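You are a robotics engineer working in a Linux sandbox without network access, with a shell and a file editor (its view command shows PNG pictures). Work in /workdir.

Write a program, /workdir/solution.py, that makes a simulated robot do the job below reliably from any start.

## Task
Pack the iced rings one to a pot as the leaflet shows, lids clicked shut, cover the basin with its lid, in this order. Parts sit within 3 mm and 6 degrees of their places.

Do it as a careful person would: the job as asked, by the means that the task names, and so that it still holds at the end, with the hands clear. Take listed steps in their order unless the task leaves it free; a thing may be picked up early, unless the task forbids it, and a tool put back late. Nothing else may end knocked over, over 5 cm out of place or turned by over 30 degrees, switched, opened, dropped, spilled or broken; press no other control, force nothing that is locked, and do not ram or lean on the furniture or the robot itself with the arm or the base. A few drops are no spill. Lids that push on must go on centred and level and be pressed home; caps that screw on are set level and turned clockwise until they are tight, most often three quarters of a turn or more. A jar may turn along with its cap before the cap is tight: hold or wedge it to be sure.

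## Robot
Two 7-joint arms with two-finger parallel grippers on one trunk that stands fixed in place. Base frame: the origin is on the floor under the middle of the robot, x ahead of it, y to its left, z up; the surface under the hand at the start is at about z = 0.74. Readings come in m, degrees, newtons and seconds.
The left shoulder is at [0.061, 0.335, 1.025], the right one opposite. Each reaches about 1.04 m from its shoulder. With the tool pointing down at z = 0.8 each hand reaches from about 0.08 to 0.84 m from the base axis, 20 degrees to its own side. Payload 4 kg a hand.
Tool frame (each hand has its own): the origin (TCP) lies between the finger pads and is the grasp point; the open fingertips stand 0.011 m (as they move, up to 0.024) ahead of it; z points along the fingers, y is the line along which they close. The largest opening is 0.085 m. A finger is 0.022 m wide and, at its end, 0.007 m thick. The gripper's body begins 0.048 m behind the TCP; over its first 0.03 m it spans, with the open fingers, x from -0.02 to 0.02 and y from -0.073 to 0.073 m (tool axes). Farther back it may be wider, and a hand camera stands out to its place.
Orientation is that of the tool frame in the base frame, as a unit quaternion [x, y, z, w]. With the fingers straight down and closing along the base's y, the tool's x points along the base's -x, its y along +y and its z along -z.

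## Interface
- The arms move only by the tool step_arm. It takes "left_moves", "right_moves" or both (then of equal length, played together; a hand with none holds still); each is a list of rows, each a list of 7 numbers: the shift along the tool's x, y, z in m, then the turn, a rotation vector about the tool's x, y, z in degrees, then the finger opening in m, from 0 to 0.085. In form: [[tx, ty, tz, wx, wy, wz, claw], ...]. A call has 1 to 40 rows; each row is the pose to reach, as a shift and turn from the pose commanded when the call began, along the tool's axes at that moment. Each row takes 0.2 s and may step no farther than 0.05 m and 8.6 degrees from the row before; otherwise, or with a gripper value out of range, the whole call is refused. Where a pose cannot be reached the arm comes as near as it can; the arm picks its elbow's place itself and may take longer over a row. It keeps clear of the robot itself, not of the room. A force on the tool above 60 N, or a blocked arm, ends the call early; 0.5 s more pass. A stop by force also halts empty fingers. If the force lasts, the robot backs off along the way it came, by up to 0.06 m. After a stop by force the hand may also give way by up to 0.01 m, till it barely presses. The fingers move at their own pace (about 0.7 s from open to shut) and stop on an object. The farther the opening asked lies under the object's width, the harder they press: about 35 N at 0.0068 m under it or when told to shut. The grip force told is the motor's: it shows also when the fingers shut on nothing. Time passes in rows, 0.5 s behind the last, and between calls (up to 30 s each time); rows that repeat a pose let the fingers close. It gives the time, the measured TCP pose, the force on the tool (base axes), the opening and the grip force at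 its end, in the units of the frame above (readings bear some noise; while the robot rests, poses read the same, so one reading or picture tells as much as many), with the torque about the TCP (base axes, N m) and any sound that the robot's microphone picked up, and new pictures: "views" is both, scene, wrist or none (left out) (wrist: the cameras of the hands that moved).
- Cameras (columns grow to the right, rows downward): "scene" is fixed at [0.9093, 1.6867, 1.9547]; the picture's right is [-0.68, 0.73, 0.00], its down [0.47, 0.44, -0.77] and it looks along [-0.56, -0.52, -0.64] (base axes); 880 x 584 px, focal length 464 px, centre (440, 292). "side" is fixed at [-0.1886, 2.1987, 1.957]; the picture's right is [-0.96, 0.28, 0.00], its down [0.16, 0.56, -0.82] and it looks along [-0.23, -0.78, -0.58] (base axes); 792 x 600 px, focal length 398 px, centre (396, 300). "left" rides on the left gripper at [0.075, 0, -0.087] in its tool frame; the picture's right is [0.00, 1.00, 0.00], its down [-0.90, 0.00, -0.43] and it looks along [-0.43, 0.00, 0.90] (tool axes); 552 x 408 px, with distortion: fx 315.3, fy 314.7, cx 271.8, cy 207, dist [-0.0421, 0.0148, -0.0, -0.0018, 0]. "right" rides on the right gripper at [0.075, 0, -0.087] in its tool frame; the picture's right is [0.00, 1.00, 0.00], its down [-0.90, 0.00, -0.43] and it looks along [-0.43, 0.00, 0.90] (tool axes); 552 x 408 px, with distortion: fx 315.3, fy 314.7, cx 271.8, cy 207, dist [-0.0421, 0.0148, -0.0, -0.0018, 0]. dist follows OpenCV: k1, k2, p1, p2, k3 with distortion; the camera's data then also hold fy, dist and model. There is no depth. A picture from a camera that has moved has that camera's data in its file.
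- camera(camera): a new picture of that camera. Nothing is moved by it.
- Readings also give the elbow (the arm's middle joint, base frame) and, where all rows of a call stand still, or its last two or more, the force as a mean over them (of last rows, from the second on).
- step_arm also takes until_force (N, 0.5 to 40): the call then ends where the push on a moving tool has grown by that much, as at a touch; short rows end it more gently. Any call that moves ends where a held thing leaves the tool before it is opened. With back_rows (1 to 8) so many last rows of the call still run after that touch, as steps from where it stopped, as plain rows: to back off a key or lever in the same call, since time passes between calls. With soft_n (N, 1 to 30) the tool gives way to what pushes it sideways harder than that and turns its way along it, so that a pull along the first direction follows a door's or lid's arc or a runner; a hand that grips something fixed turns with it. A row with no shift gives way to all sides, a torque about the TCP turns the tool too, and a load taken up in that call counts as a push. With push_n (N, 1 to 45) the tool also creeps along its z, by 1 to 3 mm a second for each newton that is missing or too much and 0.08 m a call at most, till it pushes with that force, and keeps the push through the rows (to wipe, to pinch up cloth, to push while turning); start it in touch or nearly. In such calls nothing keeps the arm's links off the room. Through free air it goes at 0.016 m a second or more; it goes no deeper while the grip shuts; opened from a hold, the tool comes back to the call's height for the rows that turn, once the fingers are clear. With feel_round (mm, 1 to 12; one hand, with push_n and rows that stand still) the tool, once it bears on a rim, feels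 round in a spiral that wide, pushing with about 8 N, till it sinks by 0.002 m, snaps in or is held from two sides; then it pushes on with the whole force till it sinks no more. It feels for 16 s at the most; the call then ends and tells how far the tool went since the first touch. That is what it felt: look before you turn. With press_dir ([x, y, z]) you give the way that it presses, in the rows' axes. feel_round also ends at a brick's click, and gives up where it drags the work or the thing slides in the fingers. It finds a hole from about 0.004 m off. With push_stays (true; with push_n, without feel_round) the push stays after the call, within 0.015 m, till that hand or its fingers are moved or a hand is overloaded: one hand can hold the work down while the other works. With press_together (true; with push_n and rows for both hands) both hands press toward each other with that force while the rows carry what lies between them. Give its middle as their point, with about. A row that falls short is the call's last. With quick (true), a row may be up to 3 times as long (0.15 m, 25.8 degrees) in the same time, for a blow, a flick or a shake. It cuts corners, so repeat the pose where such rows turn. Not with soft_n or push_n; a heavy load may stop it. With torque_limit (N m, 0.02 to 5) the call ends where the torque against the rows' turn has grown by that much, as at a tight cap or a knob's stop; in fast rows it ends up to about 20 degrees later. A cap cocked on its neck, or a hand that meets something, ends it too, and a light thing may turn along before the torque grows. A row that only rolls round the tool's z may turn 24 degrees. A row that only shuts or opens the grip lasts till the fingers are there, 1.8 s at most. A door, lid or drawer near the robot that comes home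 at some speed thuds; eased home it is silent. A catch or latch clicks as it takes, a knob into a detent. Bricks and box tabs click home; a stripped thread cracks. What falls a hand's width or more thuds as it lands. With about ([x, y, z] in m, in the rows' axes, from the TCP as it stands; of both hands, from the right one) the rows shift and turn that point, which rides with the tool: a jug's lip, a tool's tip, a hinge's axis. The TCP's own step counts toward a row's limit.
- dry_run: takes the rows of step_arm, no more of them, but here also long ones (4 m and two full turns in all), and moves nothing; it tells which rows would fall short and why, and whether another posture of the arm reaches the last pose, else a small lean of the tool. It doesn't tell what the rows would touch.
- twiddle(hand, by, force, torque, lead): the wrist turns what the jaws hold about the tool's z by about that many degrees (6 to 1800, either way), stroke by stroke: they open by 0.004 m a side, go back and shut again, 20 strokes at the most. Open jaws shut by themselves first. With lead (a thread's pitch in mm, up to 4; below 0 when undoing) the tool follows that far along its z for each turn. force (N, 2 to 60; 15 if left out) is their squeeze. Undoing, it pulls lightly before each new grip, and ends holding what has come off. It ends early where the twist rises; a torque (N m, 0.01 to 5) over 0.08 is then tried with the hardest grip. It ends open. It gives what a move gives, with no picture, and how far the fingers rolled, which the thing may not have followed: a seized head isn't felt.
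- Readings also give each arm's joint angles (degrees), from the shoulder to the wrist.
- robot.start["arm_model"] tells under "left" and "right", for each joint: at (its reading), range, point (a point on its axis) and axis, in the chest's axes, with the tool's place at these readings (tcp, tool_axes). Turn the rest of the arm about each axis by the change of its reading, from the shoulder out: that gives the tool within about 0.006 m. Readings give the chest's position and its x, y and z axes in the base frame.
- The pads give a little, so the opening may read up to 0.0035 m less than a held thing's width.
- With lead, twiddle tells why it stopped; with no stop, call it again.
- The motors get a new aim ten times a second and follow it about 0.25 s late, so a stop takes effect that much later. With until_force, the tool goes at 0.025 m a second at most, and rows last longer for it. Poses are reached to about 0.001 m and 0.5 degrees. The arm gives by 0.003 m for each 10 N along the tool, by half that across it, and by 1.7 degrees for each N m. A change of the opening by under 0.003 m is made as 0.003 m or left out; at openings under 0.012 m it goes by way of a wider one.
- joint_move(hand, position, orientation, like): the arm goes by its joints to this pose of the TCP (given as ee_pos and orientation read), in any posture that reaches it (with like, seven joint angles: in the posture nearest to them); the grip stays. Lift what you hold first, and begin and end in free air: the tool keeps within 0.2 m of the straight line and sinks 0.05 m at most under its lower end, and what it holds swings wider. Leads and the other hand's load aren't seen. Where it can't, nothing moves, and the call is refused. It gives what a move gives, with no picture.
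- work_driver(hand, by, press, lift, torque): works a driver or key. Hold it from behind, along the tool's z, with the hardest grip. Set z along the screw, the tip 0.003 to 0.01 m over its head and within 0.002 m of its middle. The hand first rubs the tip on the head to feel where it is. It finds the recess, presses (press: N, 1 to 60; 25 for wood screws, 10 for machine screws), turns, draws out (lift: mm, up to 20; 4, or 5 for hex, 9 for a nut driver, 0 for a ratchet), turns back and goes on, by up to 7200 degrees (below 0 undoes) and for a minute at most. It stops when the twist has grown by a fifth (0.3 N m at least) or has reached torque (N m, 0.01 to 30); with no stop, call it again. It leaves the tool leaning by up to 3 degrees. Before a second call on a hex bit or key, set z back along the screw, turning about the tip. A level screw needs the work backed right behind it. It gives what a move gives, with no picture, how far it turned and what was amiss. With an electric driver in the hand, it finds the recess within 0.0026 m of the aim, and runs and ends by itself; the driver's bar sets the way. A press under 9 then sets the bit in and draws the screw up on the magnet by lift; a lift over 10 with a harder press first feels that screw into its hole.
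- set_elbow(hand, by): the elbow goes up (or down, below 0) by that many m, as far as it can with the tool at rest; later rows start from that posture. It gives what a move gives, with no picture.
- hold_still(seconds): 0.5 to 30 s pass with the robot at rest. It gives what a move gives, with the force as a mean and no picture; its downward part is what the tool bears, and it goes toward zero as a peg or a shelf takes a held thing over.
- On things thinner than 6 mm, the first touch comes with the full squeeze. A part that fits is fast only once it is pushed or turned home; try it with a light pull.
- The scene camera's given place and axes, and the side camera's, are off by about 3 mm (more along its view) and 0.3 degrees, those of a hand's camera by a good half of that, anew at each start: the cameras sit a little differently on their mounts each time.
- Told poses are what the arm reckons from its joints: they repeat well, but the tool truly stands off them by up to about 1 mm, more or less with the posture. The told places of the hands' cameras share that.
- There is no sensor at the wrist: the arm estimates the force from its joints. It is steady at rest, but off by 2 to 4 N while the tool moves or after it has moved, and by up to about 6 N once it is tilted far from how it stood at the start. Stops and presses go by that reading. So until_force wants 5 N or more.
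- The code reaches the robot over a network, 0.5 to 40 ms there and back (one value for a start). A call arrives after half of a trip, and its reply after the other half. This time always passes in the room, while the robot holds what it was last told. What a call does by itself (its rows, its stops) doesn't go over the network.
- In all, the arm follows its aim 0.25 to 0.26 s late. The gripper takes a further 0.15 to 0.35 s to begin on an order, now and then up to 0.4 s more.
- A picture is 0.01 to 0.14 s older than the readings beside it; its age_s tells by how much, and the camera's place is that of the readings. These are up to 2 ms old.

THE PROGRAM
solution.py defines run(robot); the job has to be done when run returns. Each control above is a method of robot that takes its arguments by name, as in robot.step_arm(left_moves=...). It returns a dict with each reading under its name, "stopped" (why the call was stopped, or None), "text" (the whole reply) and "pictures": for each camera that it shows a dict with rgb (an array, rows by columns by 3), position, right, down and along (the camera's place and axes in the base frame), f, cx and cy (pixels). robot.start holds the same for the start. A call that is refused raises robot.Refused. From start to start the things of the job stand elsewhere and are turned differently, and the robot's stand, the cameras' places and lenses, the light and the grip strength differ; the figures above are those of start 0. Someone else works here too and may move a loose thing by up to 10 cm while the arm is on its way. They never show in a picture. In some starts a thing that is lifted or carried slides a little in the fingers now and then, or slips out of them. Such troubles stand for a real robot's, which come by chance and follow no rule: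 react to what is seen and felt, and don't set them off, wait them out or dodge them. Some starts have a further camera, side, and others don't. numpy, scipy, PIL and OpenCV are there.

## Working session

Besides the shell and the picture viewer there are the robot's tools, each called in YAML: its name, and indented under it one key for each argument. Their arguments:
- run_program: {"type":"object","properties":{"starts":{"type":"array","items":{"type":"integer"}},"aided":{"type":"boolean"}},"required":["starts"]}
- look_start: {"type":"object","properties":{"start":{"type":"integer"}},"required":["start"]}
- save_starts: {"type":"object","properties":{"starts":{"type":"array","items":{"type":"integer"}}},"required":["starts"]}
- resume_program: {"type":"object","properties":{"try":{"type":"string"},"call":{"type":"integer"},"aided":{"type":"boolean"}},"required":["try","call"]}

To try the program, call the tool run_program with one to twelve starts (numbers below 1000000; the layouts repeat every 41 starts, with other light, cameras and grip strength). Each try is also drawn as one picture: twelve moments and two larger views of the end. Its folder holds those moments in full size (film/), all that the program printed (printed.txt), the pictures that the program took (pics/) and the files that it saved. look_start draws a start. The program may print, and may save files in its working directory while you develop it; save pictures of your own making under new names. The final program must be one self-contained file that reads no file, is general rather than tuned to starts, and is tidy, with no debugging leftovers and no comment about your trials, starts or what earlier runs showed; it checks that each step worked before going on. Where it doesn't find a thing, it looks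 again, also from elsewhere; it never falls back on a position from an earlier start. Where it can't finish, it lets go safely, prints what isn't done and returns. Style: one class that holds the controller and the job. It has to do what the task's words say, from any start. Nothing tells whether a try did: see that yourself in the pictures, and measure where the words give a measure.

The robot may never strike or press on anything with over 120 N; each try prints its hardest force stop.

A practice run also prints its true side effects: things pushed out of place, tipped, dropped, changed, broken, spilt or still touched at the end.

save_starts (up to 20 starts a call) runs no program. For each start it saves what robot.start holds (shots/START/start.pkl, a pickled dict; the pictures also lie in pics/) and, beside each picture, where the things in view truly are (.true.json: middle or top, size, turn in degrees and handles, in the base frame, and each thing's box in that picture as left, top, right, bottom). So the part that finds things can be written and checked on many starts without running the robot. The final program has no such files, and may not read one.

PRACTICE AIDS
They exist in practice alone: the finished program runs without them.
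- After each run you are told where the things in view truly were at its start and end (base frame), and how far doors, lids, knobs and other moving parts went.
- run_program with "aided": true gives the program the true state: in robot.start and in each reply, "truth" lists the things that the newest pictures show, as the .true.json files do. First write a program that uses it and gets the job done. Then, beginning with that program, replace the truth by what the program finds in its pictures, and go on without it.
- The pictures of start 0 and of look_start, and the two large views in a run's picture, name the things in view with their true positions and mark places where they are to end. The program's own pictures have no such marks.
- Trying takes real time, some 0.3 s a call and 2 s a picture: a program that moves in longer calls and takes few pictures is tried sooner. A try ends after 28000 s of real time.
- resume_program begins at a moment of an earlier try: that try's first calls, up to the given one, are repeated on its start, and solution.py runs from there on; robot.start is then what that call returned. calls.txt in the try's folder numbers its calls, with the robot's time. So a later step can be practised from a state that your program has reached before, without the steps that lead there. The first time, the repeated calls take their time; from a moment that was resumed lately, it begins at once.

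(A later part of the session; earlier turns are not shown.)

```bash
cd /workdir && ls && ls src dev bak && wc -l src/*.py && cat build.sh && cat src/p1_head.py
```

```text
bak
build.sh
dev
pics
runs
shots
solution.py
src
start0
v
bak:
b23
b24
b25
b26
src_1000
src_before5

dev:
across.py
base.py
c1.py
c2.py
c7.py
c8.py
c9.py
cam.py
clean.py
corr_r0.npy
drops.py
e1.py
e2.py
e3.py
e4.py
e5.py
e6.py
e7.py
e8.py
ed.py
edit1.py
edit10.py
edit11.py
edit12.py
edit13.py
edit2.py
edit3.py
edit4.py
edit5.py
edit6.py
edit7.py
edit8.py
edit9.py
g5.py
grid.py
kin.py
l1.py
l2.py
l3.py
l4.py
l5.py
l6.py
lg.sh
lib.py
m1.py
m2.py
m3.py
m4.py
m5.py
m6.py
mounts.pkl
off.py
old_p1.py
old_p3.py
potposes.pkl
r1.py
r2.py
r3.py
r4.py
r5.py
r6.py
r7.py
resume.py
ringdata.pkl
s1.py
s2.py
s3.py
s4.py
s5.py
scan.py
scan2.py
see.py
sheet.py
sl.sh
survey.py
sw.py
sw2.py
sw3.py
sw4.py
sw5.py
t1.py
t2.py
t3.py
t4.py
t5.py
t5b.py
t6.py
t7.py
t8.py
t9.py
t_sign.py
track.py
wrap.py
x_all.py
x_arm.py
x_cov.py
x_data.py
x_drop.py
x_inj.py
x_p.py
x_q.py
x_res.py

src:
p1_head.py
p2_control.py
p3_vision.py
p4_find.py
p5_job.py
  249 src/p1_head.py
  206 src/p2_control.py
  204 src/p3_vision.py
  200 src/p4_find.py
  506 src/p5_job.py
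 1365 total
#!/bin/bash
cd /workdir; cat src/p1_head.py src/p2_control.py src/p3_vision.py src/p4_find.py src/p5_job.py > dev/clean.py
if [ "$1" = clean ]; then cp dev/clean.py solution.py; else cat dev/clean.py dev/wrap.py $1 > solution.py; fi
python3 -c "exec(open('/workdir/solution.py').read())" && wc -l solution.py
"""Packs the iced rings into lidded pots on the filling board, sets the sign up and covers the basin.

Everything is located with the two hand cameras, by fitting the things' edges to the pictures.
Poses are 4 x 4 matrices in the base frame; lengths are in metres and angles in degrees.
A hand's pose has its origin at the TCP, x towards the camera and z from the fingers to the wrist.
"""
import itertools
from functools import partial
from types import SimpleNamespace

import cv2
import numpy as np
from numpy.linalg import inv, norm
from scipy.optimize import least_squares
from scipy.spatial.transform import Rotation

UP = np.array([0.0, 0.0, 1.0])


def pose(position=(0, 0, 0), yaw=0.0, pitch=0.0):
    matrix = np.eye(4)
    matrix[:3, :3] = Rotation.from_euler("ZY", [yaw, -pitch], degrees=True).as_matrix()
    matrix[:3, 3] = position
    return matrix


def nudged(matrix, shift, turn=(0, 0, 0)):
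    """The pose shifted, and turned about its own origin by a rotation vector, both in outer axes."""
    result = matrix.copy()
    result[:3, 3] += shift
    result[:3, :3] = Rotation.from_rotvec(turn).as_matrix() @ matrix[:3, :3]
    return result


def change(start, goal):
    """The shift and the turn that nudge one pose to another."""
    return goal[:3, 3] - start[:3, 3], Rotation.from_matrix(goal[:3, :3] @ start[:3, :3].T).as_rotvec()


def tilted(turns):
    """The rotations that spin by the last entry about z and then tilt by the first two."""
    return Rotation.from_rotvec(turns * [1, 1, 0]) * Rotation.from_rotvec(turns * [0, 0, 1])


def apply(matrix, points):
    return np.asarray(points, float) @ matrix[:3, :3].T + matrix[:3, 3]


def yaw_of(matrix):
    return np.degrees(np.arctan2(-matrix[0, 1], matrix[1, 1]))


def lean_of(axis, yaw):
    """How far an axis leans back from upright, for one who looks along that yaw."""
    forward, _, upward = axis @ pose(yaw=yaw)[:3, :3]
    return np.degrees(np.arctan2(-forward, upward))


def apart(a, b):
    """The level distance between two poses."""
    return norm(a[:2, 3] - b[:2, 3])


def loop(half_x, half_y, radius, z, colour, at=(0, 0), foot=(0, 0), spacing=0.003):
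    """Edge points round a level rounded rectangle, in which the colour mix is higher than outside.

    foot (outwards, upwards) leads to the lower edge of the wall, which is the outline where the wall shows.
    Each row holds five vectors: point, foot point, outward normal, tangent and colour mix.
    """
    rows = []
    for quarter in range(4):
        a, b = (half_x, half_y) if quarter % 2 == 0 else (half_y, half_x)
        count = int(2 * (b - radius) / spacing)
        part = [(a, (b - radius) * (2 * (i + 0.5) / count - 1), 1, 0) for i in range(count)]
        count = int(np.pi / 2 * radius / spacing)
        for angle in (np.arange(count) + 0.5) / max(count, 1) * np.pi / 2:
            c, s = np.cos(angle), np.sin(angle)
            part.append((a - radius + radius * c, b - radius + radius * s, c, s))
        turn = pose(yaw=90 * quarter)[:3, :3]
        for x, y, c, s in part:
            point, normal = turn @ [x, y, z] + [*at, 0], turn @ [c, s, 0]
            rows.append([point, point + foot[0] * normal + foot[1] * UP, normal, np.cross(UP, normal), colour])
    return np.array(rows)


def circle(radius, z, colour, at=(0, 0), foot=(0, 0), spacing=0.003):
    return loop(radius, radius, radius, z, colour, at, foot, spacing)


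def sides(rows):
    """A loop's far, left, near and right side."""
    quarter = np.rint(np.arctan2(rows[:, 2, 1], rows[:, 2, 0]) / (np.pi / 2)) % 4
    return [rows[quarter == index] for index in range(4)]


def upright(rows):
    """Level edges stood up to face the robot, so that their x points up."""
    return np.concatenate([apply(pose(pitch=90), rows[:, :4]), rows[:, 4:]], axis=1)


def shape(*parts, contrast, needs, slack=1.0, rough=0.0, hints=()):
    """Edges to fit, with the least step in colour that counts and the share of each part that has to be found.

    slack (pixels) and rough (metres) tell how far a found edge may lie from the model's.
    Hints are edges that help the fit where they are found, but need not be.
    """
    rows = np.vstack([*parts, *hints])
    labels = np.repeat(np.arange(len(parts) + len(hints)), [len(part) for part in (*parts, *hints)])
    return SimpleNamespace(**dict(zip(("points", "feet", "normals", "tangents", "colours"), rows.swapaxes(0, 1))),
                           parts=[labels == index for index in range(len(parts))],
                           contrast=contrast, needs=needs, slack=slack, rough=rough)


def hoop(radius, z, count, tube=0.0, at=(0, 0), half=None):
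    """A loop that shows as an edge however its thing lies; with a tube, the edge lies that far to its side."""
    half = half or (radius, radius)
    rows = loop(*half, radius, z, UP, at, spacing=(4 * sum(half) - 1.72 * radius) / count)
    return SimpleNamespace(points=rows[:, 0], tangents=rows[:, 3], tube=tube)


def spokes(radius, z, count):
    """A ring of points at which edges run towards the middle."""
    rows = circle(radius, z, UP, spacing=6.28 * radius / count)
    return SimpleNamespace(points=rows[:, 0], tangents=rows[:, 2], tube=0.0)


def block(half_x, half_y, radius, top, wall=None, at=(0, 0)):
    """An upright prism on a rounded rectangle, or the wall of that thickness round it."""
    return SimpleNamespace(half=np.array([half_x, half_y]), radius=radius, top=top, wall=wall, at=at)


def outside(solid, points):
    """How far points lie outside a block, sideways; below 0 within it."""
    corner = np.abs(points[..., :2] - solid.at) - solid.half + solid.radius
    distance = norm(np.maximum(corner, 0), axis=-1) + np.minimum(corner.max(-1), 0) - solid.radius
    return distance if solid.wall is None else np.maximum(-distance, distance - solid.wall)


def fingertip(opening):
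    """How far the fingertips stand ahead of the TCP."""
    return 0.011 + 0.055 * (np.sqrt(1 - ((opening / 2 - 0.007) / 0.055) ** 2) - 0.766)


def gripper(opening):
    """The corners of the gripper's convex parts: pad, link and knuckle on either side."""
    half, tip = opening / 2, fingertip(opening)
    parts = [(0.011, [(half + y, z - tip) for y in (0, 0.007) for z in (0, 0.038)]),
             (0.0135, [(half + y, z - tip) for y, z in ((0, 0.04), (0.013, 0.035), (0.032, 0.047), (0.032, 0.056))]),
             (0.02, [(half + 0.002, 0.04 - tip), (half + 0.014, 0.044 - tip), (0.012, 0.06), (0.07, 0.055)])]
    return [np.array([(x, side * y, z) for x in (-width, width) for y, z in outline])
            for width, outline in parts for side in (-1, 1)]


# The robot and the table.
FLIP = np.diag([1.0, -1.0, -1.0, 1.0])
SHOULDER = {"left": np.array([0.061, 0.335, 1.025]), "right": np.array([0.061, -0.335, 1.025])}
OTHER = {"left": "right", "right": "left"}
REST = {"left": pose((0.46, 0.40, 1.09), 0, 10), "right": pose((0.46, -0.22, 1.09), 0, 10)}
PARKED = {"left": REST["left"], "right": pose((0.58, 0.0, 1.05), 25, 10)}
ELBOW_UP, ELBOW_IN = [0, 15, 0, 100, 0, 55, 0], [80, 31, 101, 93, -34, 83, 21]
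POSTURE = {"left": ELBOW_UP, "right": ELBOW_IN}
WRIST = np.array([0, 0, 0.3095])
REACH = (0.29, 0.725)
CAMERA, SIGHT = np.array([0.075, 0, 0.087]), np.array([-0.43, 0, -0.903])
OPEN = 0.085
TABLE = 0.74
HEADROOM = 0.818

# The leaflet: the wells in the board's frame, with the ring that each is to get, and the sign's slot.
WELLS = [(x, y) for x in (0.03, -0.05) for y in (0.08, 0, -0.08)]
ICING = ["pink", "green", "white", "white", "pink", "green"]
WELL_DEPTH = 0.010
POT_FLOOR, LID_TOP, COVER_SEAT = 0.0035, 0.036, -0.001
SLOT = (0.078, 0)

# Colour mixes (red, green, blue) that set a thing off from what lies round it.
WOOD, DARK, AMBER, CREAM = (1, -0.3, -0.4), (-0.6, -0.4, 0), (0.45, 0, -1), (0.7, 0.5, -0.2)

BOARD_EDGES = sides(loop(0.092, 0.125, 0, 0, WOOD, spacing=0.005))
SLOT_EDGES = loop(0.0019, 0.0355, 0, 0, DARK, at=SLOT)
WELL_EDGES = [circle(0.0255, 0, DARK, at=well, spacing=0.004) for well in WELLS]
SIGN_EDGES = sides(loop(0.0015, 0.035, 0, 0, CREAM, spacing=0.001))
POT_EDGES = np.vstack([circle(0.0261, 0, AMBER, foot=(-0.0035, -0.025)), circle(0.0249, 0, (-0.3, -0.7, 0))])
ROUND = range(0, 360, 10)

# The kinds of things. height: of the origin over what the thing stands on; floor: height of what it offers
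# to stand on, from its origin; yaws: how it may lie; turns: those that leave it the same; flats: the ways
# that the fingers fit it; depth: of the fingertips under the origin; gap, width, squeeze: finger openings.
BOARD = SimpleNamespace(
    name="board", height=0.017, floor=0, yaws=range(-30, 31, 3), solids=[block(0.092, 0.125, 0, 0)])
TRAY = SimpleNamespace(
    name="tray", height=0.010, floor=-0.006, yaws=range(-30, 31, 3),
    model=shape(*sides(loop(0.1917, 0.1403, 0.0115, 0, (1, -1, 0), spacing=0.006)), contrast=2, needs=0.5, slack=1.5),
    solids=[block(0.182, 0.131, 0.004, 0.002, wall=0.008), block(0.011, 0.045, 0, 0.008, at=(0.164, 0))])
BASIN = SimpleNamespace(
    name="basin", height=0.0564, floor=-0.0534, yaws=range(0, 180, 3),
    model=shape(*sides(loop(0.1382, 0.0867, 0.0213, 0, (0, -0.5, -0.5), spacing=0.005)),
                contrast=2, needs=0.5, slack=1.5),
    solids=[block(0.126, 0.078, 0.02, 0.002, wall=0.03), block(0.119, 0.073, 0.02, -0.010, wall=0.01),
            block(0.113, 0.068, 0.02, -0.024, wall=0.01), block(0.106, 0.064, 0.015, -0.038, wall=0.01)])
COVER = SimpleNamespace(
    name="basin lid", height=0.0044, yaws=range(0, 180, 3), turns=(0, 180), flats=range(15, 180, 30),
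    model=shape(*sides(loop(0.1345, 0.0835, 0.0206, 0, (-1, 0, 1), spacing=0.005)),
                contrast=4, needs=0.5, slack=2),
    solids=[block(0.1345, 0.0835, 0.02, 0.008), block(0.11, 0.06, 0.02, 0.024), block(0.013, 0.013, 0.013, 0.043)],
    pitches=(24, 16, 8, 32), depth=-0.030, gap=0.045, width=0.0256, squeeze=0.018)
SIGN = SimpleNamespace(
    name="sign", kept=0.164, height=0.060, yaws=range(-30, 31, 3), turns=(0,), flats=(0,),
    model=shape(*SIGN_EDGES, contrast=3, needs=0.6), solids=[block(0.003, 0.035, 0, 0)],
    pitches=(52, 47, 57, 62), depth=0.030, gap=OPEN, width=0.070, squeeze=0.067)
POT = SimpleNamespace(
    name="pot", kept=-0.1, height=0.025, yaws=(0,), turns=ROUND, flats=(0,),
    model=shape(POT_EDGES, contrast=2.5, needs=0.5, slack=1.5),
    hoops=[hoop(0.0255, 0, 28), hoop(0.0226, -0.0238, 12)], steepest=100, likeness=0.42, spins=False,
    solids=[block(0.0263, 0.0263, 0.0263, 0)],
    pitches=(30, 36, 24, 42, 18, 48, 12), depth=0.008, waist=0.001, gap=0.066, width=0.0515, squeeze=0.048)
LID = SimpleNamespace(
    name="lid", kept=0.05, height=0.016, yaws=(0,), turns=ROUND, flats=(0,),
    model=shape(circle(0.0258, 0, (0.33, 0.33, 0.33), foot=(0.001, -0.012)), contrast=1, needs=0.6, slack=2),
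    hoops=[hoop(0.0258, 0, 20), hoop(0.0295, -0.006, 12), hoop(0.0295, -0.016, 12)], steepest=45, likeness=0.32, spins=False,
    solids=[block(0.0295, 0.0295, 0.0295, 0)],
    pitches=(36, 30, 42, 24, 48), depth=0.012, waist=0.010, gap=0.070, width=0.0592, squeeze=0.054)
RING = SimpleNamespace(
    name="ring", kept=0, height=0.008, yaws=(0,), turns=ROUND, flats=(0,),
    model=shape(circle(0.018, 0, (1, 0.3, -0.7), spacing=0.002), contrast=4, needs=0.65, slack=1, rough=0.001),
    hoops=[hoop(0.011, 0.002, 24, tube=0.007), hoop(0.011, 0.002, 12, tube=-0.0062)], steepest=90, likeness=0.66, spins=False,
    solids=[block(0.0185, 0.0185, 0.0185, 0.007)],
    pitches=(24, 30, 18, 36, 12, 42), depth=0.004, waist=0, gap=0.047, width=0.0365, squeeze=0.0335)

# How things look over the board.
EMPTY_POT = shape(np.vstack([POT_EDGES, circle(0.0225, -0.0225, (-0.65, 1, 0))]), contrast=1.5, needs=0.45, slack=1.5)
RING_IN_POT = shape(circle(0.0182, 0, (-0.7, -0.2, 1), spacing=0.002), contrast=3, needs=0.6, slack=1.5, rough=0.0012)
LID_ON_POT = shape(circle(0.0295, -0.006, (-0.6, 0, 1), foot=(0, -0.01)), contrast=2, needs=0.5, slack=2)
SLOT_ALONE = shape(SLOT_EDGES, contrast=3, needs=0.5, slack=1.5)
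SIGN_TOP = sides(loop(0.0015, 0.035, 0, 0, (0, 0.3, 0.7), spacing=0.001))
SIGN_FACE = shape(SIGN_TOP[2], *[upright(circle(0.0083, 0.0015, colour, at=(-0.0322, y), spacing=0.001))
                                 for y, colour in ((0.0195, (0.6, -1, 0.4)), (0, (-1, 1, 0)))],
                  hints=SIGN_TOP[1::2], contrast=1, needs=0.5, slack=1.5)
KNOB = shape(circle(0.0118, 0.041, (0.3, 0.5, 0.2), spacing=0.0015), contrast=2, needs=0.7, slack=1, rough=0.001)
UNDER_KNOB = shape(loop(0.1345, 0.0835, 0.0206, -0.041, (-1, 0, 1), spacing=0.008), contrast=4, needs=0.5, slack=4)
STRAY_KNOB = SimpleNamespace(
    name="knob", height=0.053, steepest=40, likeness=0.4, spins=False,
    hoops=[hoop(0.0118, 0, 20.1), spokes(0.03, -0.017, 16), spokes(0.05, -0.019, 16)])
FALLEN_SIGN = SimpleNamespace(
    name="sign", height=0.0015, steepest=100, likeness=0.6, spins=True,
    hoops=[hoop(0, 0.0015, 26, tube=0.0002, half=(0.03, 0.035))]
    + [hoop(0.0085, 0.0015, 8.1, tube=-0.0002, at=(-0.0022, y)) for y in (0, 0.0195)])
```

```bash
cd /workdir && cat src/p2_control.py
```

```text
class Packer:
    """The controller and the job."""

    def __init__(self, robot):
        self.robot = robot
        self.state = robot.start
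        self.aim = {hand: self.tool(hand) for hand in SHOULDER}
        self.opening = dict.fromkeys(SHOULDER, OPEN)
        self.mount = dict.fromkeys(SHOULDER, np.eye(4))
        self.busy = None
        self.load = None
        self.last_seen = np.eye(4)
        self.taken = []
        self.clicks = 0
        self.things = []
        self.board = self.tray = self.basin = self.cover = None
        self.rightmost = -0.37
        self.setbacks = 0
        self.chance = np.random.default_rng(0)

    # ------------------------------------------------------------------ moving

    def tool(self, hand):
        turn = Rotation.from_quat(self.state[hand + "_orientation"]).as_rotvec()
        return nudged(np.eye(4), self.state[hand + "_ee_pos"], turn) @ FLIP

    @staticmethod
    def within_reach(hand, tool):
        """The pose, shifted level as far as the wrist needs it."""
        arm = apply(tool, WRIST) - SHOULDER[hand]
        length = np.sqrt(max(np.clip(norm(arm), *REACH) ** 2 - arm[2] ** 2, 0))
        return nudged(tool, [*(arm[:2] * (length / norm(arm[:2]) - 1)), 0])

    def move(self, hand, *way, opening=None, look=False, stride=0.04, settle=3, **options):
        """Leads the hand through the poses, easing in and out of each; returns the view at the end if asked."""
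        self.opening[hand] = self.opening[hand] if opening is None else opening
        poses, start = [], self.aim[hand]
        for goal in way:
            shift, turn = change(start, goal)
            count = int(np.ceil(np.pi / 2 * max(norm(shift) / stride, np.degrees(norm(turn)) / 8) - 0.01))
            shares = (1 - np.cos(np.pi * np.arange(1, count + 1) / max(count, 1))) / 2
            poses += [self.within_reach(hand, nudged(start, share * shift, share * turn)) for share in shares]
            start = goal
        poses += [poses[-1] if poses else self.aim[hand]] * settle
        while poses:
            rows, poses = poses[:40], poses[40:]
            self.play(hand, rows, views="wrist" if look and not poses else "none", **options)
            if self.state["stopped"]:
                break
        if look:
            picture = self.state["pictures"].get(hand) or self.robot.camera(camera=hand)["pictures"][hand]
            return self.make_view(hand, picture)
        return None

    def play(self, hand, poses, **options):
        """Sends one call of rows, keeps track of the commanded pose and checks that all went as asked."""
        axes = (self.aim[hand] @ FLIP)[:3, :3]
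        steps = [change(self.aim[hand], goal) for goal in poses]
        rows = [[*map(float, shift @ axes), *map(float, np.degrees(turn @ axes)), float(self.opening[hand])]
                for shift, turn in steps]
        self.state = self.robot.step_arm(**{hand + "_moves": rows}, **options)
        shift, turn = change(poses[-1], self.tool(hand))
        trust = 1 if self.state["stopped"] or norm(shift) > 0.002 else 0.4
        self.aim[hand] = nudged(poses[-1], trust * shift, trust * turn)
        self.clicks += "snap" in self.state["text"]
        if self.load and self.state[hand + "_finger_force"] < 1.5:
            self.last_seen, self.load = self.tool(hand) @ self.load.held, None
            raise RuntimeError("the load has left the fingers")
        if "out of reach" in self.state["text"]:
            raise RuntimeError(f"the {hand} hand fell short")
        if self.state["stopped"] and "push_n" not in options and "as much as was asked" not in self.state["stopped"]:
            raise RuntimeError(f"the {hand} hand was stopped")

    def lower(self, hand, goal, look=False, force=7, stride=0.006):
        """Moves level to the goal and then down to it, but stops at a touch."""
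        above = nudged(goal, (self.aim[hand][2, 3] - goal[2, 3]) * UP)
        return self.move(hand, above, goal, look=look, stride=stride, until_force=force)

    def short_of(self, hand, goal):
        return self.tool(hand)[2, 3] - goal[2, 3]

    def rise(self, hand, by, **options):
        return self.move(hand, nudged(self.aim[hand], by * UP), stride=0.02, **options)

    def travel(self, hand, goal, **options):
        """Takes the hand up and over everything, to the goal or, if that is low, to the place above it."""
        if self.busy != hand or (hand == "right" and self.swings_out(goal)):
            self.engage(hand)
        hang = 0.03
        if self.load:
            tool = self.aim[hand]
            hang = tool[2, 3] - (tool @ self.load.held)[2, 3] + self.load.thing.kind.height
        way = [nudged(end, max(0, HEADROOM + hang - end[2, 3]) * UP) for end in (self.aim[hand], goal)]
        if abs(yaw_of(inv(way[0]) @ way[1])) > 150:  # Half a roll goes the way for which the last joint has room.
            way.insert(1, way[0] @ pose(yaw=-90 * np.sign(self.state[hand + "_joint angles"][6])))
        return self.move(hand, *way, settle=4, **options)

    def swings_out(self, goal):
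        """Whether the right elbow might come near the wall on the way to the goal."""
        now, then = (self.bearing("right", end[:3, 3]) for end in (self.aim["right"], goal))
        return then < 25 and (now > max(20, then + 15) or self.state["right_elbow"][1] < SHOULDER["right"][1])

    def park(self):
        if self.busy:
            self.travel(self.busy, PARKED[self.busy])
            self.busy = None

    def engage(self, hand):
        """Readies both arms for one's work. The right one works with its elbow inwards, away from the wall."""
        self.park()
        self.unfold(OTHER[hand], ELBOW_UP)
        self.unfold(hand, POSTURE[hand])
        self.busy = hand

    def unfold(self, hand, posture):
        """Brings the arm, from free air, to its rest pose, if it can in a posture like that one."""
        goal = REST[hand] @ FLIP
        try:
            self.state = self.robot.joint_move(hand=hand, position=goal[:3, 3].tolist(), like=posture,
                                               orientation=Rotation.from_matrix(goal[:3, :3]).as_quat().tolist())
            self.aim[hand] = self.tool(hand)
        except self.robot.Refused:
            self.move(hand, REST[hand])

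    @staticmethod
    def bearing(hand, point):
        return np.degrees(np.arctan2(*(point - SHOULDER[hand])[1::-1]))

    def overlook(self, hand, point, distance, yaw=0.0, pitch=25.5):
        """A view of the point, with the point clear above the fingers in the picture."""
        turn = pose(yaw=yaw, pitch=pitch)
        camera = CAMERA + distance * SIGHT + [0.1 * distance, 0, 0]
        goal = nudged(turn, point - apply(turn, camera))
        beyond = max(0, self.rightmost - goal[1, 3], self.rightmost - apply(goal, WRIST)[1])
        opening = None if self.load and self.load.hand == hand else OPEN
        return self.travel(hand, nudged(goal, (0, beyond, 0)), opening=opening, look=True)

    # ------------------------------------------------------------------ planning grips

    @staticmethod
    def grip(kind, pitch, flat):
        """The hand's pose in the frame of the thing that it holds."""
        tip, turn = fingertip(kind.width), pose(yaw=flat, pitch=pitch)
        middle = apply(turn, [-0.011 * min(1, pitch / 40), 0, -tip])
        lowest = apply(turn, [-0.011, 0, -tip])
        return nudged(turn, [-middle[0], -middle[1], -lowest[2] - kind.depth])

    @staticmethod
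    def touching(tool, point):
        """The pose shifted so that the lowest edge of the shut fingertips is at the point."""
        return nudged(tool, point - apply(tool, [-0.011, 0, -fingertip(0)]))

    def clearance(self, tools, opening, ignore):
        """For each pose, the least distance between the gripper and the known things."""
        points = [a + share * (b - a) for part in gripper(opening) for a, b in itertools.combinations(part, 2)
                  if a[0] == b[0] or a[1] == b[1] for share in (0, 0.33, 0.67, 1)]
        points += [(0.04 * np.cos(a), 0.04 * np.sin(a), z) for a in np.radians(ROUND[::2]) for z in (0.075, 0.1)]
        points = np.unique(np.round(points, 5), axis=0)
        points = np.array([apply(tool, points) for tool in tools])
        least = np.full(len(tools), 0.02)
        for thing in self.things:
            if thing is ignore or apart(thing.place, tools[0]) > 0.14 + norm(thing.kind.solids[0].half):
                continue
            local = apply(inv(thing.place), points)
            for solid in thing.kind.solids:
                aside, above = outside(solid, local), local[..., 2] - solid.top
                gap = np.hypot(np.maximum(aside, 0), np.maximum(above, 0)) + np.minimum(np.maximum(aside, above), 0)
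                least = np.minimum(least, gap.min(1))
        return least

    def best_turn(self, hand, thing, place, grip):
        """The cost and the pose of the easiest way to hold a thing at that place."""
        options, spare = [], 0.002 if self.load else 0.012
        for turn in thing.kind.turns:
            turned = place @ pose(yaw=turn)
            tool = turned @ grip
            wrist = apply(tool, WRIST)
            twist = (yaw_of(tool) - self.bearing(hand, place[:3, 3]) + 180) % 360 - 180
            if (REACH[0] + spare < norm(wrist - SHOULDER[hand]) < REACH[1] - spare and abs(twist) < 85
                    and wrist[1] > self.rightmost):
                options.append((twist, turned, tool))
        if not options:
            return np.inf, None
        twists, places, tools = zip(*options)
        tightness = np.maximum(0.007 - self.clearance(tools, thing.kind.gap, thing), 0)
        costs = (np.array(twists) / 40) ** 2 + (tightness / 0.002) ** 2
        costs += 0.5 * self.setbacks * self.chance.random(len(costs))
        return costs.min(), places[costs.argmin()]

    def plan(self, things, goal, usual_hand):
        """Chooses the thing, the hand and the grip with which one of the things gets to the goal most easily."""
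        kind, best, least = things[0].kind, None, np.inf
        for hand, (rank, pitch), flat in itertools.product(
                sorted(SHOULDER, key=lambda hand: hand != usual_hand), enumerate(kind.pitches), kind.flats):
            grip, cost = self.grip(kind, pitch, flat), 0.3 * rank + 8 * (hand != usual_hand)
            if cost < least and goal is not None:
                cost += self.best_turn(hand, things[0], goal, grip)[0]
            for thing in things:
                if cost < least:
                    more, place = self.best_turn(hand, thing, thing.place, grip)
                    if cost + more < least:
                        best, least = SimpleNamespace(thing=thing, hand=hand, grip=grip, place=place), cost + more
        if best is None:
            raise RuntimeError(f"no hand reaches both the {kind.name} and its place")
        return best
```

```bash
cd /workdir && cat src/p3_vision.py
```

```text
    # ------------------------------------------------------------------ pictures

    def make_view(self, hand, picture):
        """The picture with its camera's pose and a mask of the pixels that the fingers leave free."""
        axes = np.array([picture["right"], picture["down"], picture["along"]], float).T
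        told = nudged(np.eye(4), picture["position"], Rotation.from_matrix(axes).as_rotvec())
        view = SimpleNamespace(
            hand=hand, told=told, camera=told @ self.mount[hand], tool=self.tool(hand),
            image=cv2.GaussianBlur(picture["rgb"].astype(np.float32), (0, 0), 0.7),
            free=np.zeros(picture["rgb"].shape[:2], np.uint8),
            focal=np.array([picture["f"], picture.get("fy", picture["f"])]),
            centre=np.array([picture["cx"], picture["cy"]]), lens=picture.get("dist", np.zeros(5)))
        view.free[3:-28, 3:-3] = 1
        return self.hiding(view, [apply(view.tool, part) for part in gripper(self.state[hand + "_width"])])

    @staticmethod
    def unmasked(view):
        return SimpleNamespace(**{**vars(view), "free": np.ones_like(view.free)})

    def hiding(self, view, bodies, margin=5):
        """The view without the pixels of these convex bodies."""
        free = view.free.copy()
        for points in bodies:
            hull = cv2.convexHull(self.project(view, points).clip(-3000, 3000).astype(np.int32))
            cv2.fillConvexPoly(free, hull, 0)
            cv2.polylines(free, [hull], True, 0, 2 * margin)
        return SimpleNamespace(**{**vars(view), "free": free})

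    @staticmethod
    def body(kind, place):
        solid = kind.solids[0]
        outline = loop(*solid.half, solid.radius, solid.top, UP, foot=(0, -solid.top - kind.height), spacing=0.004)
        return apply(place, np.vstack(outline[:, :2]))

    @staticmethod
    def project(view, points, camera=None):
        camera = view.camera if camera is None else camera
        local = (points - camera[:3, 3]) @ camera[:3, :3]
        depth = np.maximum(local[..., 2], 1e-3)
        x, y = (local[..., 0] / depth).clip(-3, 3), (local[..., 1] / depth).clip(-3, 3)
        k1, k2, p1, p2 = view.lens[:4]
        r = x * x + y * y
        gain = 1 + k1 * r + k2 * r * r
        bent = [x * gain + 2 * p1 * x * y + p2 * (r + 2 * x * x), y * gain + p1 * (r + 2 * y * y) + 2 * p2 * x * y]
        return np.stack(bent, -1) * view.focal + view.centre

    @staticmethod
    def sample(image, pixels):
        pixels = pixels.astype(np.float32)
        return cv2.remap(image, pixels[..., 0], pixels[..., 1], cv2.INTER_LINEAR)

    def edges(self, view, model, place, reach):
        """Seeks each of the model's edge points across its edge, within reach pixels."""
        points = apply(place, model.points)
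        pixels = self.project(view, points)
        along = self.project(view, points + 1e-4 * model.tangents @ place[:3, :3].T) - pixels
        along /= norm(along, axis=1, keepdims=True) + 1e-12
        out = np.c_[-along[:, 1], along[:, 0]]
        feet = self.project(view, apply(place, model.feet))
        lower = (((feet - pixels) * out).sum(1) > 0)[:, None]
        pixels = np.where(lower, feet, pixels)
        steps = np.arange(-reach - 1.5, reach + 1.51, 0.5)
        track = pixels[:, None] + steps[None, :, None] * out[:, None]
        profile = np.mean([self.sample(view.image, track + k * along[:, None]) for k in (-2, -1, 0, 1, 2)], 0)
        profile = np.einsum("nsc,nc->ns", profile, model.colours)
        fall = (profile[:, :-4] - profile[:, 4:]) / 2
        rows, best = np.arange(len(points)), fall[:, 1:-1].argmax(1) + 1
        before, peak, after = fall[rows, best - 1], fall[rows, best], fall[rows, best + 1]
        offset = steps[best + 2] + 0.25 * np.clip((before - after) / np.minimum(before - 2 * peak + after, -1e-6), -1, 1)
        shown = self.sample(view.free, pixels[None])[0] > 0
        found = shown & (peak > model.contrast) & (peak >= np.maximum(before, after))
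        found &= self.sample(view.free, (pixels + offset[:, None] * out)[None])[0] > 0
        return SimpleNamespace(points=np.where(lower, model.feet, model.points), out=out, offset=offset,
                               pixels=pixels + offset[:, None] * out, shown=shown, found=found)

    def misfit(self, view, edges, place, camera=None):
        error = ((self.project(view, apply(place, edges.points), camera) - edges.pixels) * edges.out).sum(1)
        return error[edges.found]

    def fit(self, view, model, place, free="xyw", reach=8):
        """Refines a pose along the free axes (x, y, z and turns u, v, w about them).

        Tells the share of the model's edge that shows, and the share of that which the picture bears out.
        """
        scale = np.array([axis in free for axis in "xyzuvw"]) * [1e-3, 1e-3, 1e-3, 1e-2, 1e-2, 1e-2]
        basis = np.diag(scale)[scale > 0]
        rough = model.rough * view.focal[0] / norm((place - view.camera)[:3, 3])

        def changed(values):
            return nudged(place, *np.split(values @ basis, 2))

        for width in [w for w in (24, 14, 8, 5) if w <= reach] + [3, 2]:
            edges = self.edges(view, model, place, width + rough)
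            if edges.found.sum() >= 8:
                place = changed(least_squares(
                    lambda values: np.r_[self.misfit(view, edges, changed(values)), 0.1 * values],
                    np.zeros(len(basis)), loss="cauchy", f_scale=0.25 * width * model.slack + rough, max_nfev=20).x)
        edges = self.edges(view, model, place, 3 + rough)
        borne_out = edges.found & (np.abs(edges.offset) < model.slack + rough)
        support = min([borne_out[part & edges.shown].mean() for part in model.parts
                       if edges.shown[part].sum() >= min(12, part.sum())], default=0.0)
        return SimpleNamespace(place=place, shown=edges.shown.mean(), support=support, good=support >= model.needs,
                               overall=borne_out.mean())

    def search(self, view, model, near, radius, yaws=(0,), count=1, blur=1.0):
        """The level poses within the radius at which the picture's edges match the model best."""
        cell, size = 0.0015, norm(model.points[:, :2], axis=1).max()
        half, margin = int((radius + size) / cell) + 2, int(size / cell) + 2
        xs = np.arange(-half, half + 1) * cell
        grid = np.stack([*np.meshgrid(xs, xs, indexing="ij"), np.zeros((len(xs),) * 2)], -1)
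        pixels = self.project(view, grid + near[:3, 3] + np.median(model.points[:, 2]) * UP)
        plan = cv2.GaussianBlur(self.sample(view.image, pixels), (0, 0), blur)
        free = cv2.erode(self.sample(view.free, pixels), np.ones((5, 5), np.uint8))
        fields = []
        for colour in np.unique(model.colours, axis=0):
            slope = np.stack(np.gradient(plan @ colour.astype(np.float32)), -1)
            slope *= (free / np.sqrt((slope ** 2).sum(-1) + (model.contrast / blur) ** 2))[..., None]
            fields.append(((model.colours == colour).all(1), slope.astype(np.float32)))
        scores = []
        for yaw in yaws:
            turn, score = pose(yaw=yaw)[:2, :2], 0
            for chosen, slope in fields:
                kernel = np.zeros((2 * margin + 1, 2 * margin + 1, 2), np.float32)
                cells = np.rint(model.points[chosen, :2] @ turn.T / cell).astype(int) + margin
                np.add.at(kernel, tuple(cells.T), -model.normals[chosen, :2] @ turn.T / len(model.points))
                score = score + cv2.matchTemplate(slope, kernel, cv2.TM_CCORR)
            scores.append(score)
        score, best_yaw = np.max(scores, 0), np.argmax(scores, 0)
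        grid = grid[margin:-margin, margin:-margin]
        score[norm(grid, axis=-1) > radius] = -1
        places = []
        while len(places) < count and score.max() > 0.1:
            peak = np.unravel_index(score.argmax(), score.shape)
            places.append(pose(near[:3, 3] + grid[peak], yaws[best_yaw[peak]]))
            score[norm(grid - grid[peak], axis=-1) < min(size, 0.03)] = -1
        return places

    def outline(self, view, circles, poses):
        """For each pose (position, tilt and spin), a hoop's pixels and its normals there as complex numbers."""
        turns = tilted(poses[:, 3:]).as_matrix().swapaxes(1, 2)
        points = poses[:, None, :3] + circles.points @ turns
        pixels = self.project(view, points) @ [1, 1j]
        out = 1j * (self.project(view, points + 1e-4 * circles.tangents @ turns) @ [1, 1j] - pixels)
        out *= np.sign((out.conj() * (pixels - pixels.mean(1, keepdims=True))).real) / (np.abs(out) + 1e-12)
        pixels += out * circles.tube * view.focal[0] / norm(points - view.camera[:3, 3], axis=-1)
        return np.stack([pixels.real, pixels.imag], -1), -np.sign(circles.tube) * out if circles.tube else out ** 2

    def unexplained(self, view, kind):
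        """The directions of those edges in the view that no known thing accounts for.

        A ring and the sign are paler than what lies round them, a pot is amber, and a lid is a faint line on grey.
        """
        free, palest = view.free.copy(), view.image.min(2, keepdims=True)
        if kind.hoops[0].tube:
            image, grain = palest, 32
        elif kind is STRAY_KNOB:
            image, grain = view.image, 4
            free &= cv2.dilate((image[..., 2] > 1.5 * image[..., 0]).astype(np.uint8), np.ones((5, 5)))
        elif kind is POT:
            image, grain = view.image, 8
            free &= cv2.dilate((image @ [1, 1, -2] > 0.5 * image.sum(2)).astype(np.uint8), np.ones((7, 7)))
        else:
            image, grain = view.image - cv2.GaussianBlur(view.image, (0, 0), 1), 0.5
            free &= cv2.dilate((palest > 0.55 * view.image).all(2).astype(np.uint8), np.ones((3, 3)))
        for thing in self.things:
            if thing.kind in {"ring": [RING], "sign": []}.get(kind.name, [POT, LID]):
                poses = np.r_[change(np.eye(4), thing.place)][None]
                lines = [self.outline(view, circles, poses)[0][0] for circles in thing.kind.hoops]
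                cv2.polylines(free, [line.round().astype(np.int32) for line in lines], True, 0, 3)
        down, right = np.gradient(image, axis=(0, 1))
        slope, energy = right + 1j * down, (right ** 2 + down ** 2).sum(2)
        energy = np.maximum(energy, 0.5 * cv2.dilate(energy, np.ones((3, 3)))) + grain
        field = slope.sum(2) / np.sqrt(energy) if kind.hoops[0].tube else (slope ** 2).sum(2) / energy
        return np.stack([field.real, field.imag], -1) * free[..., None]

    def scan(self, views, kind, near):
        """The pose, at any height and tilt, in which a thing best fits the views' unexplained edges, and how well."""
        fields, count = [self.unexplained(view, kind) for view in views], 160000

        def likeness(poses, fields):
            scores = []
            for view, field in zip(views, fields):
                pixels, normals = map(np.hstack, zip(*[self.outline(view, circles, poses) for circles in kind.hoops]))
                scores.append((self.sample(field, pixels) @ [1, 1j] * normals.conj()).real.mean(1))
            return (np.mean(scores, 0) + np.min(scores, 0)) / (2 + (norm(poses[:, :2] - near[:2], axis=1) / 0.13) ** 2)

        tilts = np.radians(kind.steepest) * self.chance.random(count) ** 2 * np.exp(6.28j * self.chance.random(count))
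        heights = TABLE + kind.height + self.chance.uniform(-0.001, 0.05, count)
        spins = self.chance.normal(np.pi * (np.arange(count) % 2), 0.5) * kind.spins
        poses = np.c_[self.chance.normal(near[:2], 0.035, (count, 2)), heights, tilts.real, tilts.imag, spins]
        for keep, blur in (1000, 3), (500, 2.2), (200, 1.5), (60, 1), (20, 0.7), (10, 0.5), (1, 0.5):
            blurred = [cv2.GaussianBlur(field, (0, 0), blur) for field in fields]
            scores = np.hstack([likeness(poses[at:at + 1000], blurred) for at in range(0, len(poses), 1000)])
            poses = poses[np.argsort(-scores)]
            cells = np.round(poses / np.repeat([0.003, 0.3], 3) / blur)
            poses = poses[np.sort(np.unique(cells, axis=0, return_index=True)[1])[:keep]]
            steps = self.chance.normal(0, blur * np.array([7e-4, 7e-4, 7e-4, 0.06, 0.06, 0.03 * kind.spins]), (39, len(poses), 6))
            flipped = np.c_[poses[:, :3], poses[:, 3:] * (1 - np.pi / norm(poses[:, 3:], axis=1, keepdims=True))]
            if kind.spins:
                flipped = poses + [0, 0, 0, 0, 0, np.pi]
            poses = np.vstack([poses, *(poses + steps), *(flipped + steps)])
            poses = poses[norm(poses[:, 3:5], axis=1) <= np.radians(kind.steepest)]
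        return nudged(np.eye(4), poses[0, :3], tilted(poses[0, 3:]).as_rotvec()), scores.max()
```

```bash
cd /workdir && cat src/p4_find.py
```

```text
    # ------------------------------------------------------------------ finding things

    def add(self, kind, place, **traits):
        self.things.append(SimpleNamespace(**{"kind": kind, "place": place, "well": None, "icing": None, **traits}))
        return self.things[-1]

    def forget(self, things):
        self.things = [thing for thing in self.things if not any(thing is gone for gone in things)]

    def loose(self, kind):
        return [thing for thing in self.things if thing.kind is kind and thing.well is None]

    def packed(self, kind, well):
        return next((thing for thing in self.things if thing.kind is kind and thing.well == well), None)

    def standing(self, kind, place):
        """The level pose that a thing of this kind has when it stands there."""
        floor = TABLE
        for base in (self.tray, self.basin, self.board):
            if base and base.kind is not kind:
                local, solid = apply(inv(base.place), place[:3, 3]), base.kind.solids[0]
                if (np.abs(local[:2]) < solid.half).all():
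                    floor = base.place[2, 3] + base.kind.floor
        return pose([*place[:2, 3], floor + kind.height], yaw_of(place))

    def model_of(self, kind):
        if kind is not BOARD:
            return kind.model
        hollows = [edges for well, edges in zip(WELLS, WELL_EDGES) if not self.packed(POT, well)]
        hollows += [] if self.packed(SIGN, SLOT) else [SLOT_EDGES]
        return shape(*BOARD_EDGES, hints=hollows, contrast=2.5, needs=0.5, slack=2)

    def spot(self, view, kind, near, radius):
        """The pose of a large thing within the radius, if the view shows it."""
        model = self.model_of(kind)
        for guess in self.search(view, model, near, radius, kind.yaws, count=3, blur=1.5):
            seen = self.fit(view, model, guess, "xyzw")
            error = seen.place[2, 3] - near[2, 3]
            if seen.good and seen.shown > 0.6 and abs(error) < 0.012:
                return nudged(seen.place, -error * UP)
        return None

    def find(self, kind, hand, near, radius=0.3):
        """Looks for a large thing from above, and again from other places till it shows."""
        for eye, x, y in ((hand, 0, 0), (hand, 0, 0.14), (hand, -0.12, 0), (OTHER[hand], 0, 0), (hand, 0.1, -0.06)):
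            view = self.overlook(eye, np.array([near[0] + x, near[1] + y, TABLE]), 0.5)
            place = self.spot(view, kind, pose([*near[:2], TABLE + kind.height]), radius)
            if place is not None:
                return place
        raise RuntimeError(f"the {kind.name} is not to be seen")

    def shift(self, thing, place):
        """Notes a thing's new pose, and takes what is packed on the board along."""
        motion, thing.place = place @ inv(thing.place), place
        for one in self.things:
            if thing is self.board and one.well is not None:
                one.place = motion @ one.place

    def unobstructed(self, view, target=None):
        """The view without the load and the things packed on the board, but for the target."""
        bodies = [self.body(thing.kind, thing.place) for thing in self.things
                  if thing.well is not None and thing is not target and thing.kind is not RING]
        if self.load:
            bodies.append(self.body(self.load.thing.kind, view.tool @ self.load.held))
        return self.hiding(view, bodies, margin=3)

    def still_there(self, view, thing):
        """Whether the view shows a large thing about where it was; notes its pose if so."""
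        seen = self.fit(self.unobstructed(view), self.model_of(thing.kind), thing.place)
        if seen.good and apart(seen.place, thing.place) < 0.005:
            self.shift(thing, seen.place)
            return True
        return False

    def find_again(self, thing, hand):
        self.shift(thing, self.find(thing.kind, hand, thing.place[:3, 3], radius=0.15))

    def see_fingers(self, view):
        """The hand's pose as its own camera sees it, from the inner edges of the fingertips."""
        opening = self.state[view.hand + "_width"]
        tips = [sides(loop(0.009, opening / 2, 0, -fingertip(opening), WOOD, spacing=0.001))[side] for side in (1, 3)]
        seen = self.fit(self.unmasked(view), shape(*tips, contrast=4, needs=0.6, slack=1.5), view.tool, "xyz", reach=14)
        if not seen.good:
            raise RuntimeError("the fingers are not to be seen")
        return seen.place

    def calibrate(self, hand):
        """Finds how the hand's camera sits on its mount, from three views of the board and one of the fingers."""
        model, outward = self.model_of(BOARD), 1 if hand == "left" else -1
        views, sightings = [], []
        for turn, pitch, distance in ((0, 28, 0.33), (-20, 45, 0.24), (38, 45, 0.26)):
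            middle = self.board.place[:3, 3]
            view = self.overlook(hand, middle, distance, self.bearing(hand, middle) + outward * turn, pitch)
            place = self.spot(view, BOARD, self.board.place, 0.13)
            if place is None:
                self.find_again(self.board, hand)
                raise RuntimeError("the board is not where it was")
            self.shift(self.board, place)
            views.append(view)
            sightings.append(inv(view.camera) @ self.fit(view, model, place, "xyzuvw", reach=14).place)
        close = self.travel(hand, pose(middle, self.bearing(hand, middle), 33), opening=0.045, look=True)
        fingers = inv(close.camera) @ self.see_fingers(close)

        def unknowns(values):
            return (nudged(np.eye(4), values[:3] * 1e-3, values[3:6] * 1e-3),
                    nudged(place, [*values[6:8] * 1e-3, 0], values[8] * 1e-3 * UP))

        def errors(values):
            mount, board = unknowns(values)
            changes = [change(board, view.told @ mount @ seen) for view, seen in zip(views, sightings)]
            return np.r_[values[:6] / [1.7, 1.7, 3, 5, 5, 5], (np.array(changes) / [[0.0007], [0.001]]).ravel(),
                         (inv(close.tool) @ close.told @ mount @ fingers)[1:3, 3] / [0.0003, 0.0015]]

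        result = least_squares(errors, np.zeros(9))
        if np.abs(result.fun).max() > 6:
            raise RuntimeError("the views of the board disagree")
        self.mount[hand], board = unknowns(result.x)
        self.shift(self.board, board)

    def colour(self, view, place):
        """The colour of a ring or a knob, from the pixels that are not overexposed."""
        points = np.vstack([circle(radius, 0.004, UP, spacing=0.002) for radius in np.arange(0.007, 0.0165, 0.001)])
        pixels = self.sample(view.image, self.project(view, apply(place, points[:, 0]))[None])[0]
        peak = pixels.max(1)
        red, green, blue = np.log(pixels[peak <= max(245, np.percentile(peak, 15))] + 1).T
        magenta = np.median(red + blue - 2 * green)
        warmth = np.median(red - blue)
        if abs(warmth) > 0.7:
            return "plain" if warmth > 0 else "blue"
        return "pink" if magenta > 0.12 else "green" if magenta < -0.1 else "white"

    def has_hole(self, view, place):
        """Whether what looks like a ring is darker in its middle, as the glaring floor of an empty pot is not."""
        def blue(*radii):
            points = np.vstack([circle(radius, 0.003, UP, spacing=0.001)[:, 0] for radius in radii])
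            return self.sample(view.image, self.project(view, apply(place, points))[None])[..., 2]

        return np.percentile(blue(0.002, 0.003, 0.004, 0.005), 15) < 0.6 * np.percentile(blue(0.009, 0.011, 0.013), 25)

    def notice(self, view, kind, near, radius):
        """Brings the list of loose pots, lids or rings up to date with what the view shows within the radius."""
        known = [thing for thing in self.loose(kind) if apart(thing.place, near) < radius]
        guesses = [thing.place for thing in known]
        guesses += self.search(view, kind.model, self.standing(kind, near), radius, count=10)
        size, found = kind.solids[0].radius, []
        for index, guess in enumerate(guesses):
            others = [thing for thing in self.things if thing.well is not None or thing.kind is POT is not kind]
            if any(apart(guess, thing.place) < 1.5 * size for thing in found + others):
                continue
            seen = self.fit(view, kind.model, self.standing(kind, guess), "xy")
            if seen.good and seen.shown > 0.6:
                thing = next((one for one in self.loose(kind) if apart(one.place, seen.place) < size), None)
                found.append(thing or self.add(kind, seen.place))
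                found[-1].place = seen.place
                if kind is RING and seen.shown > 0.95:
                    found[-1].icing = self.colour(view, seen.place)
            elif index < len(known) and seen.shown > 0.9 and seen.support < 0.6 * kind.model.needs:
                self.forget([known[index]])
        return found

    def home(self, kind):
        """Where things of a kind are kept, and the hand on that side."""
        return (self.basin, "left") if kind is RING else (self.tray, "right")

    def gather(self, kind, icing, count):
        """The loose things of a kind; looks where they are kept, and then round about, till so many are known."""
        home, hand = self.home(kind)
        for x, y in (0, 0), (-0.07, 0), (0.07, 0), (0, 0.12), (0, -0.12):
            if sum(thing.icing == icing for thing in self.loose(kind)) >= count:
                break
            if x == y == 0 and self.setbacks:
                self.find_again(home, hand)
            near = self.standing(kind, nudged(home.place @ pose((kind.kept, 0, 0)), (x, y, 0)))
            self.notice(self.overlook(hand, near[:3, 3], 0.27), kind, near, 0.17)
        return [thing for thing in self.loose(kind) if thing.icing == icing]

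    def sight(self, hand, kind, point):
        """Scans three views of the point for a thing that is not accounted for."""
        bearing, outward = self.bearing(hand, point), 1 if hand == "left" else -1
        farther = 0.1 if kind is STRAY_KNOB else 0
        views = [self.overlook(hand, point, distance + farther, bearing + outward * turn, pitch)
                 for distance, turn, pitch in ((0.27, 0, 25), (0.19, 25, 45), (0.19, -20, 12))]
        return self.scan(views, kind, point)

    def trace(self, kind, hand, home):
        """The pose of a stray thing, sought round where it was last seen and round its home."""
        shifts = [(0, 0, 0)] + [pose(yaw=angle)[:3, 0] * 0.09 for angle in range(0, 360, 60)]
        best, most = None, 0.6 * kind.likeness
        for middle, shift in itertools.product((self.last_seen, home), shifts):
            point = np.array([*middle[:2, 3], TABLE + 0.025]) + shift
            if point[1] > self.rightmost:
                place, likeness = self.sight(hand, kind, point)
                if likeness > most and apart(place, pose(point)) > 0.02:
                    place, likeness = max((place, likeness), self.sight(hand, kind, place[:3, 3]), key=lambda x: x[1])
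                if likeness > most:
                    best, most = place, likeness
            if most > kind.likeness:
                break
        return best
```

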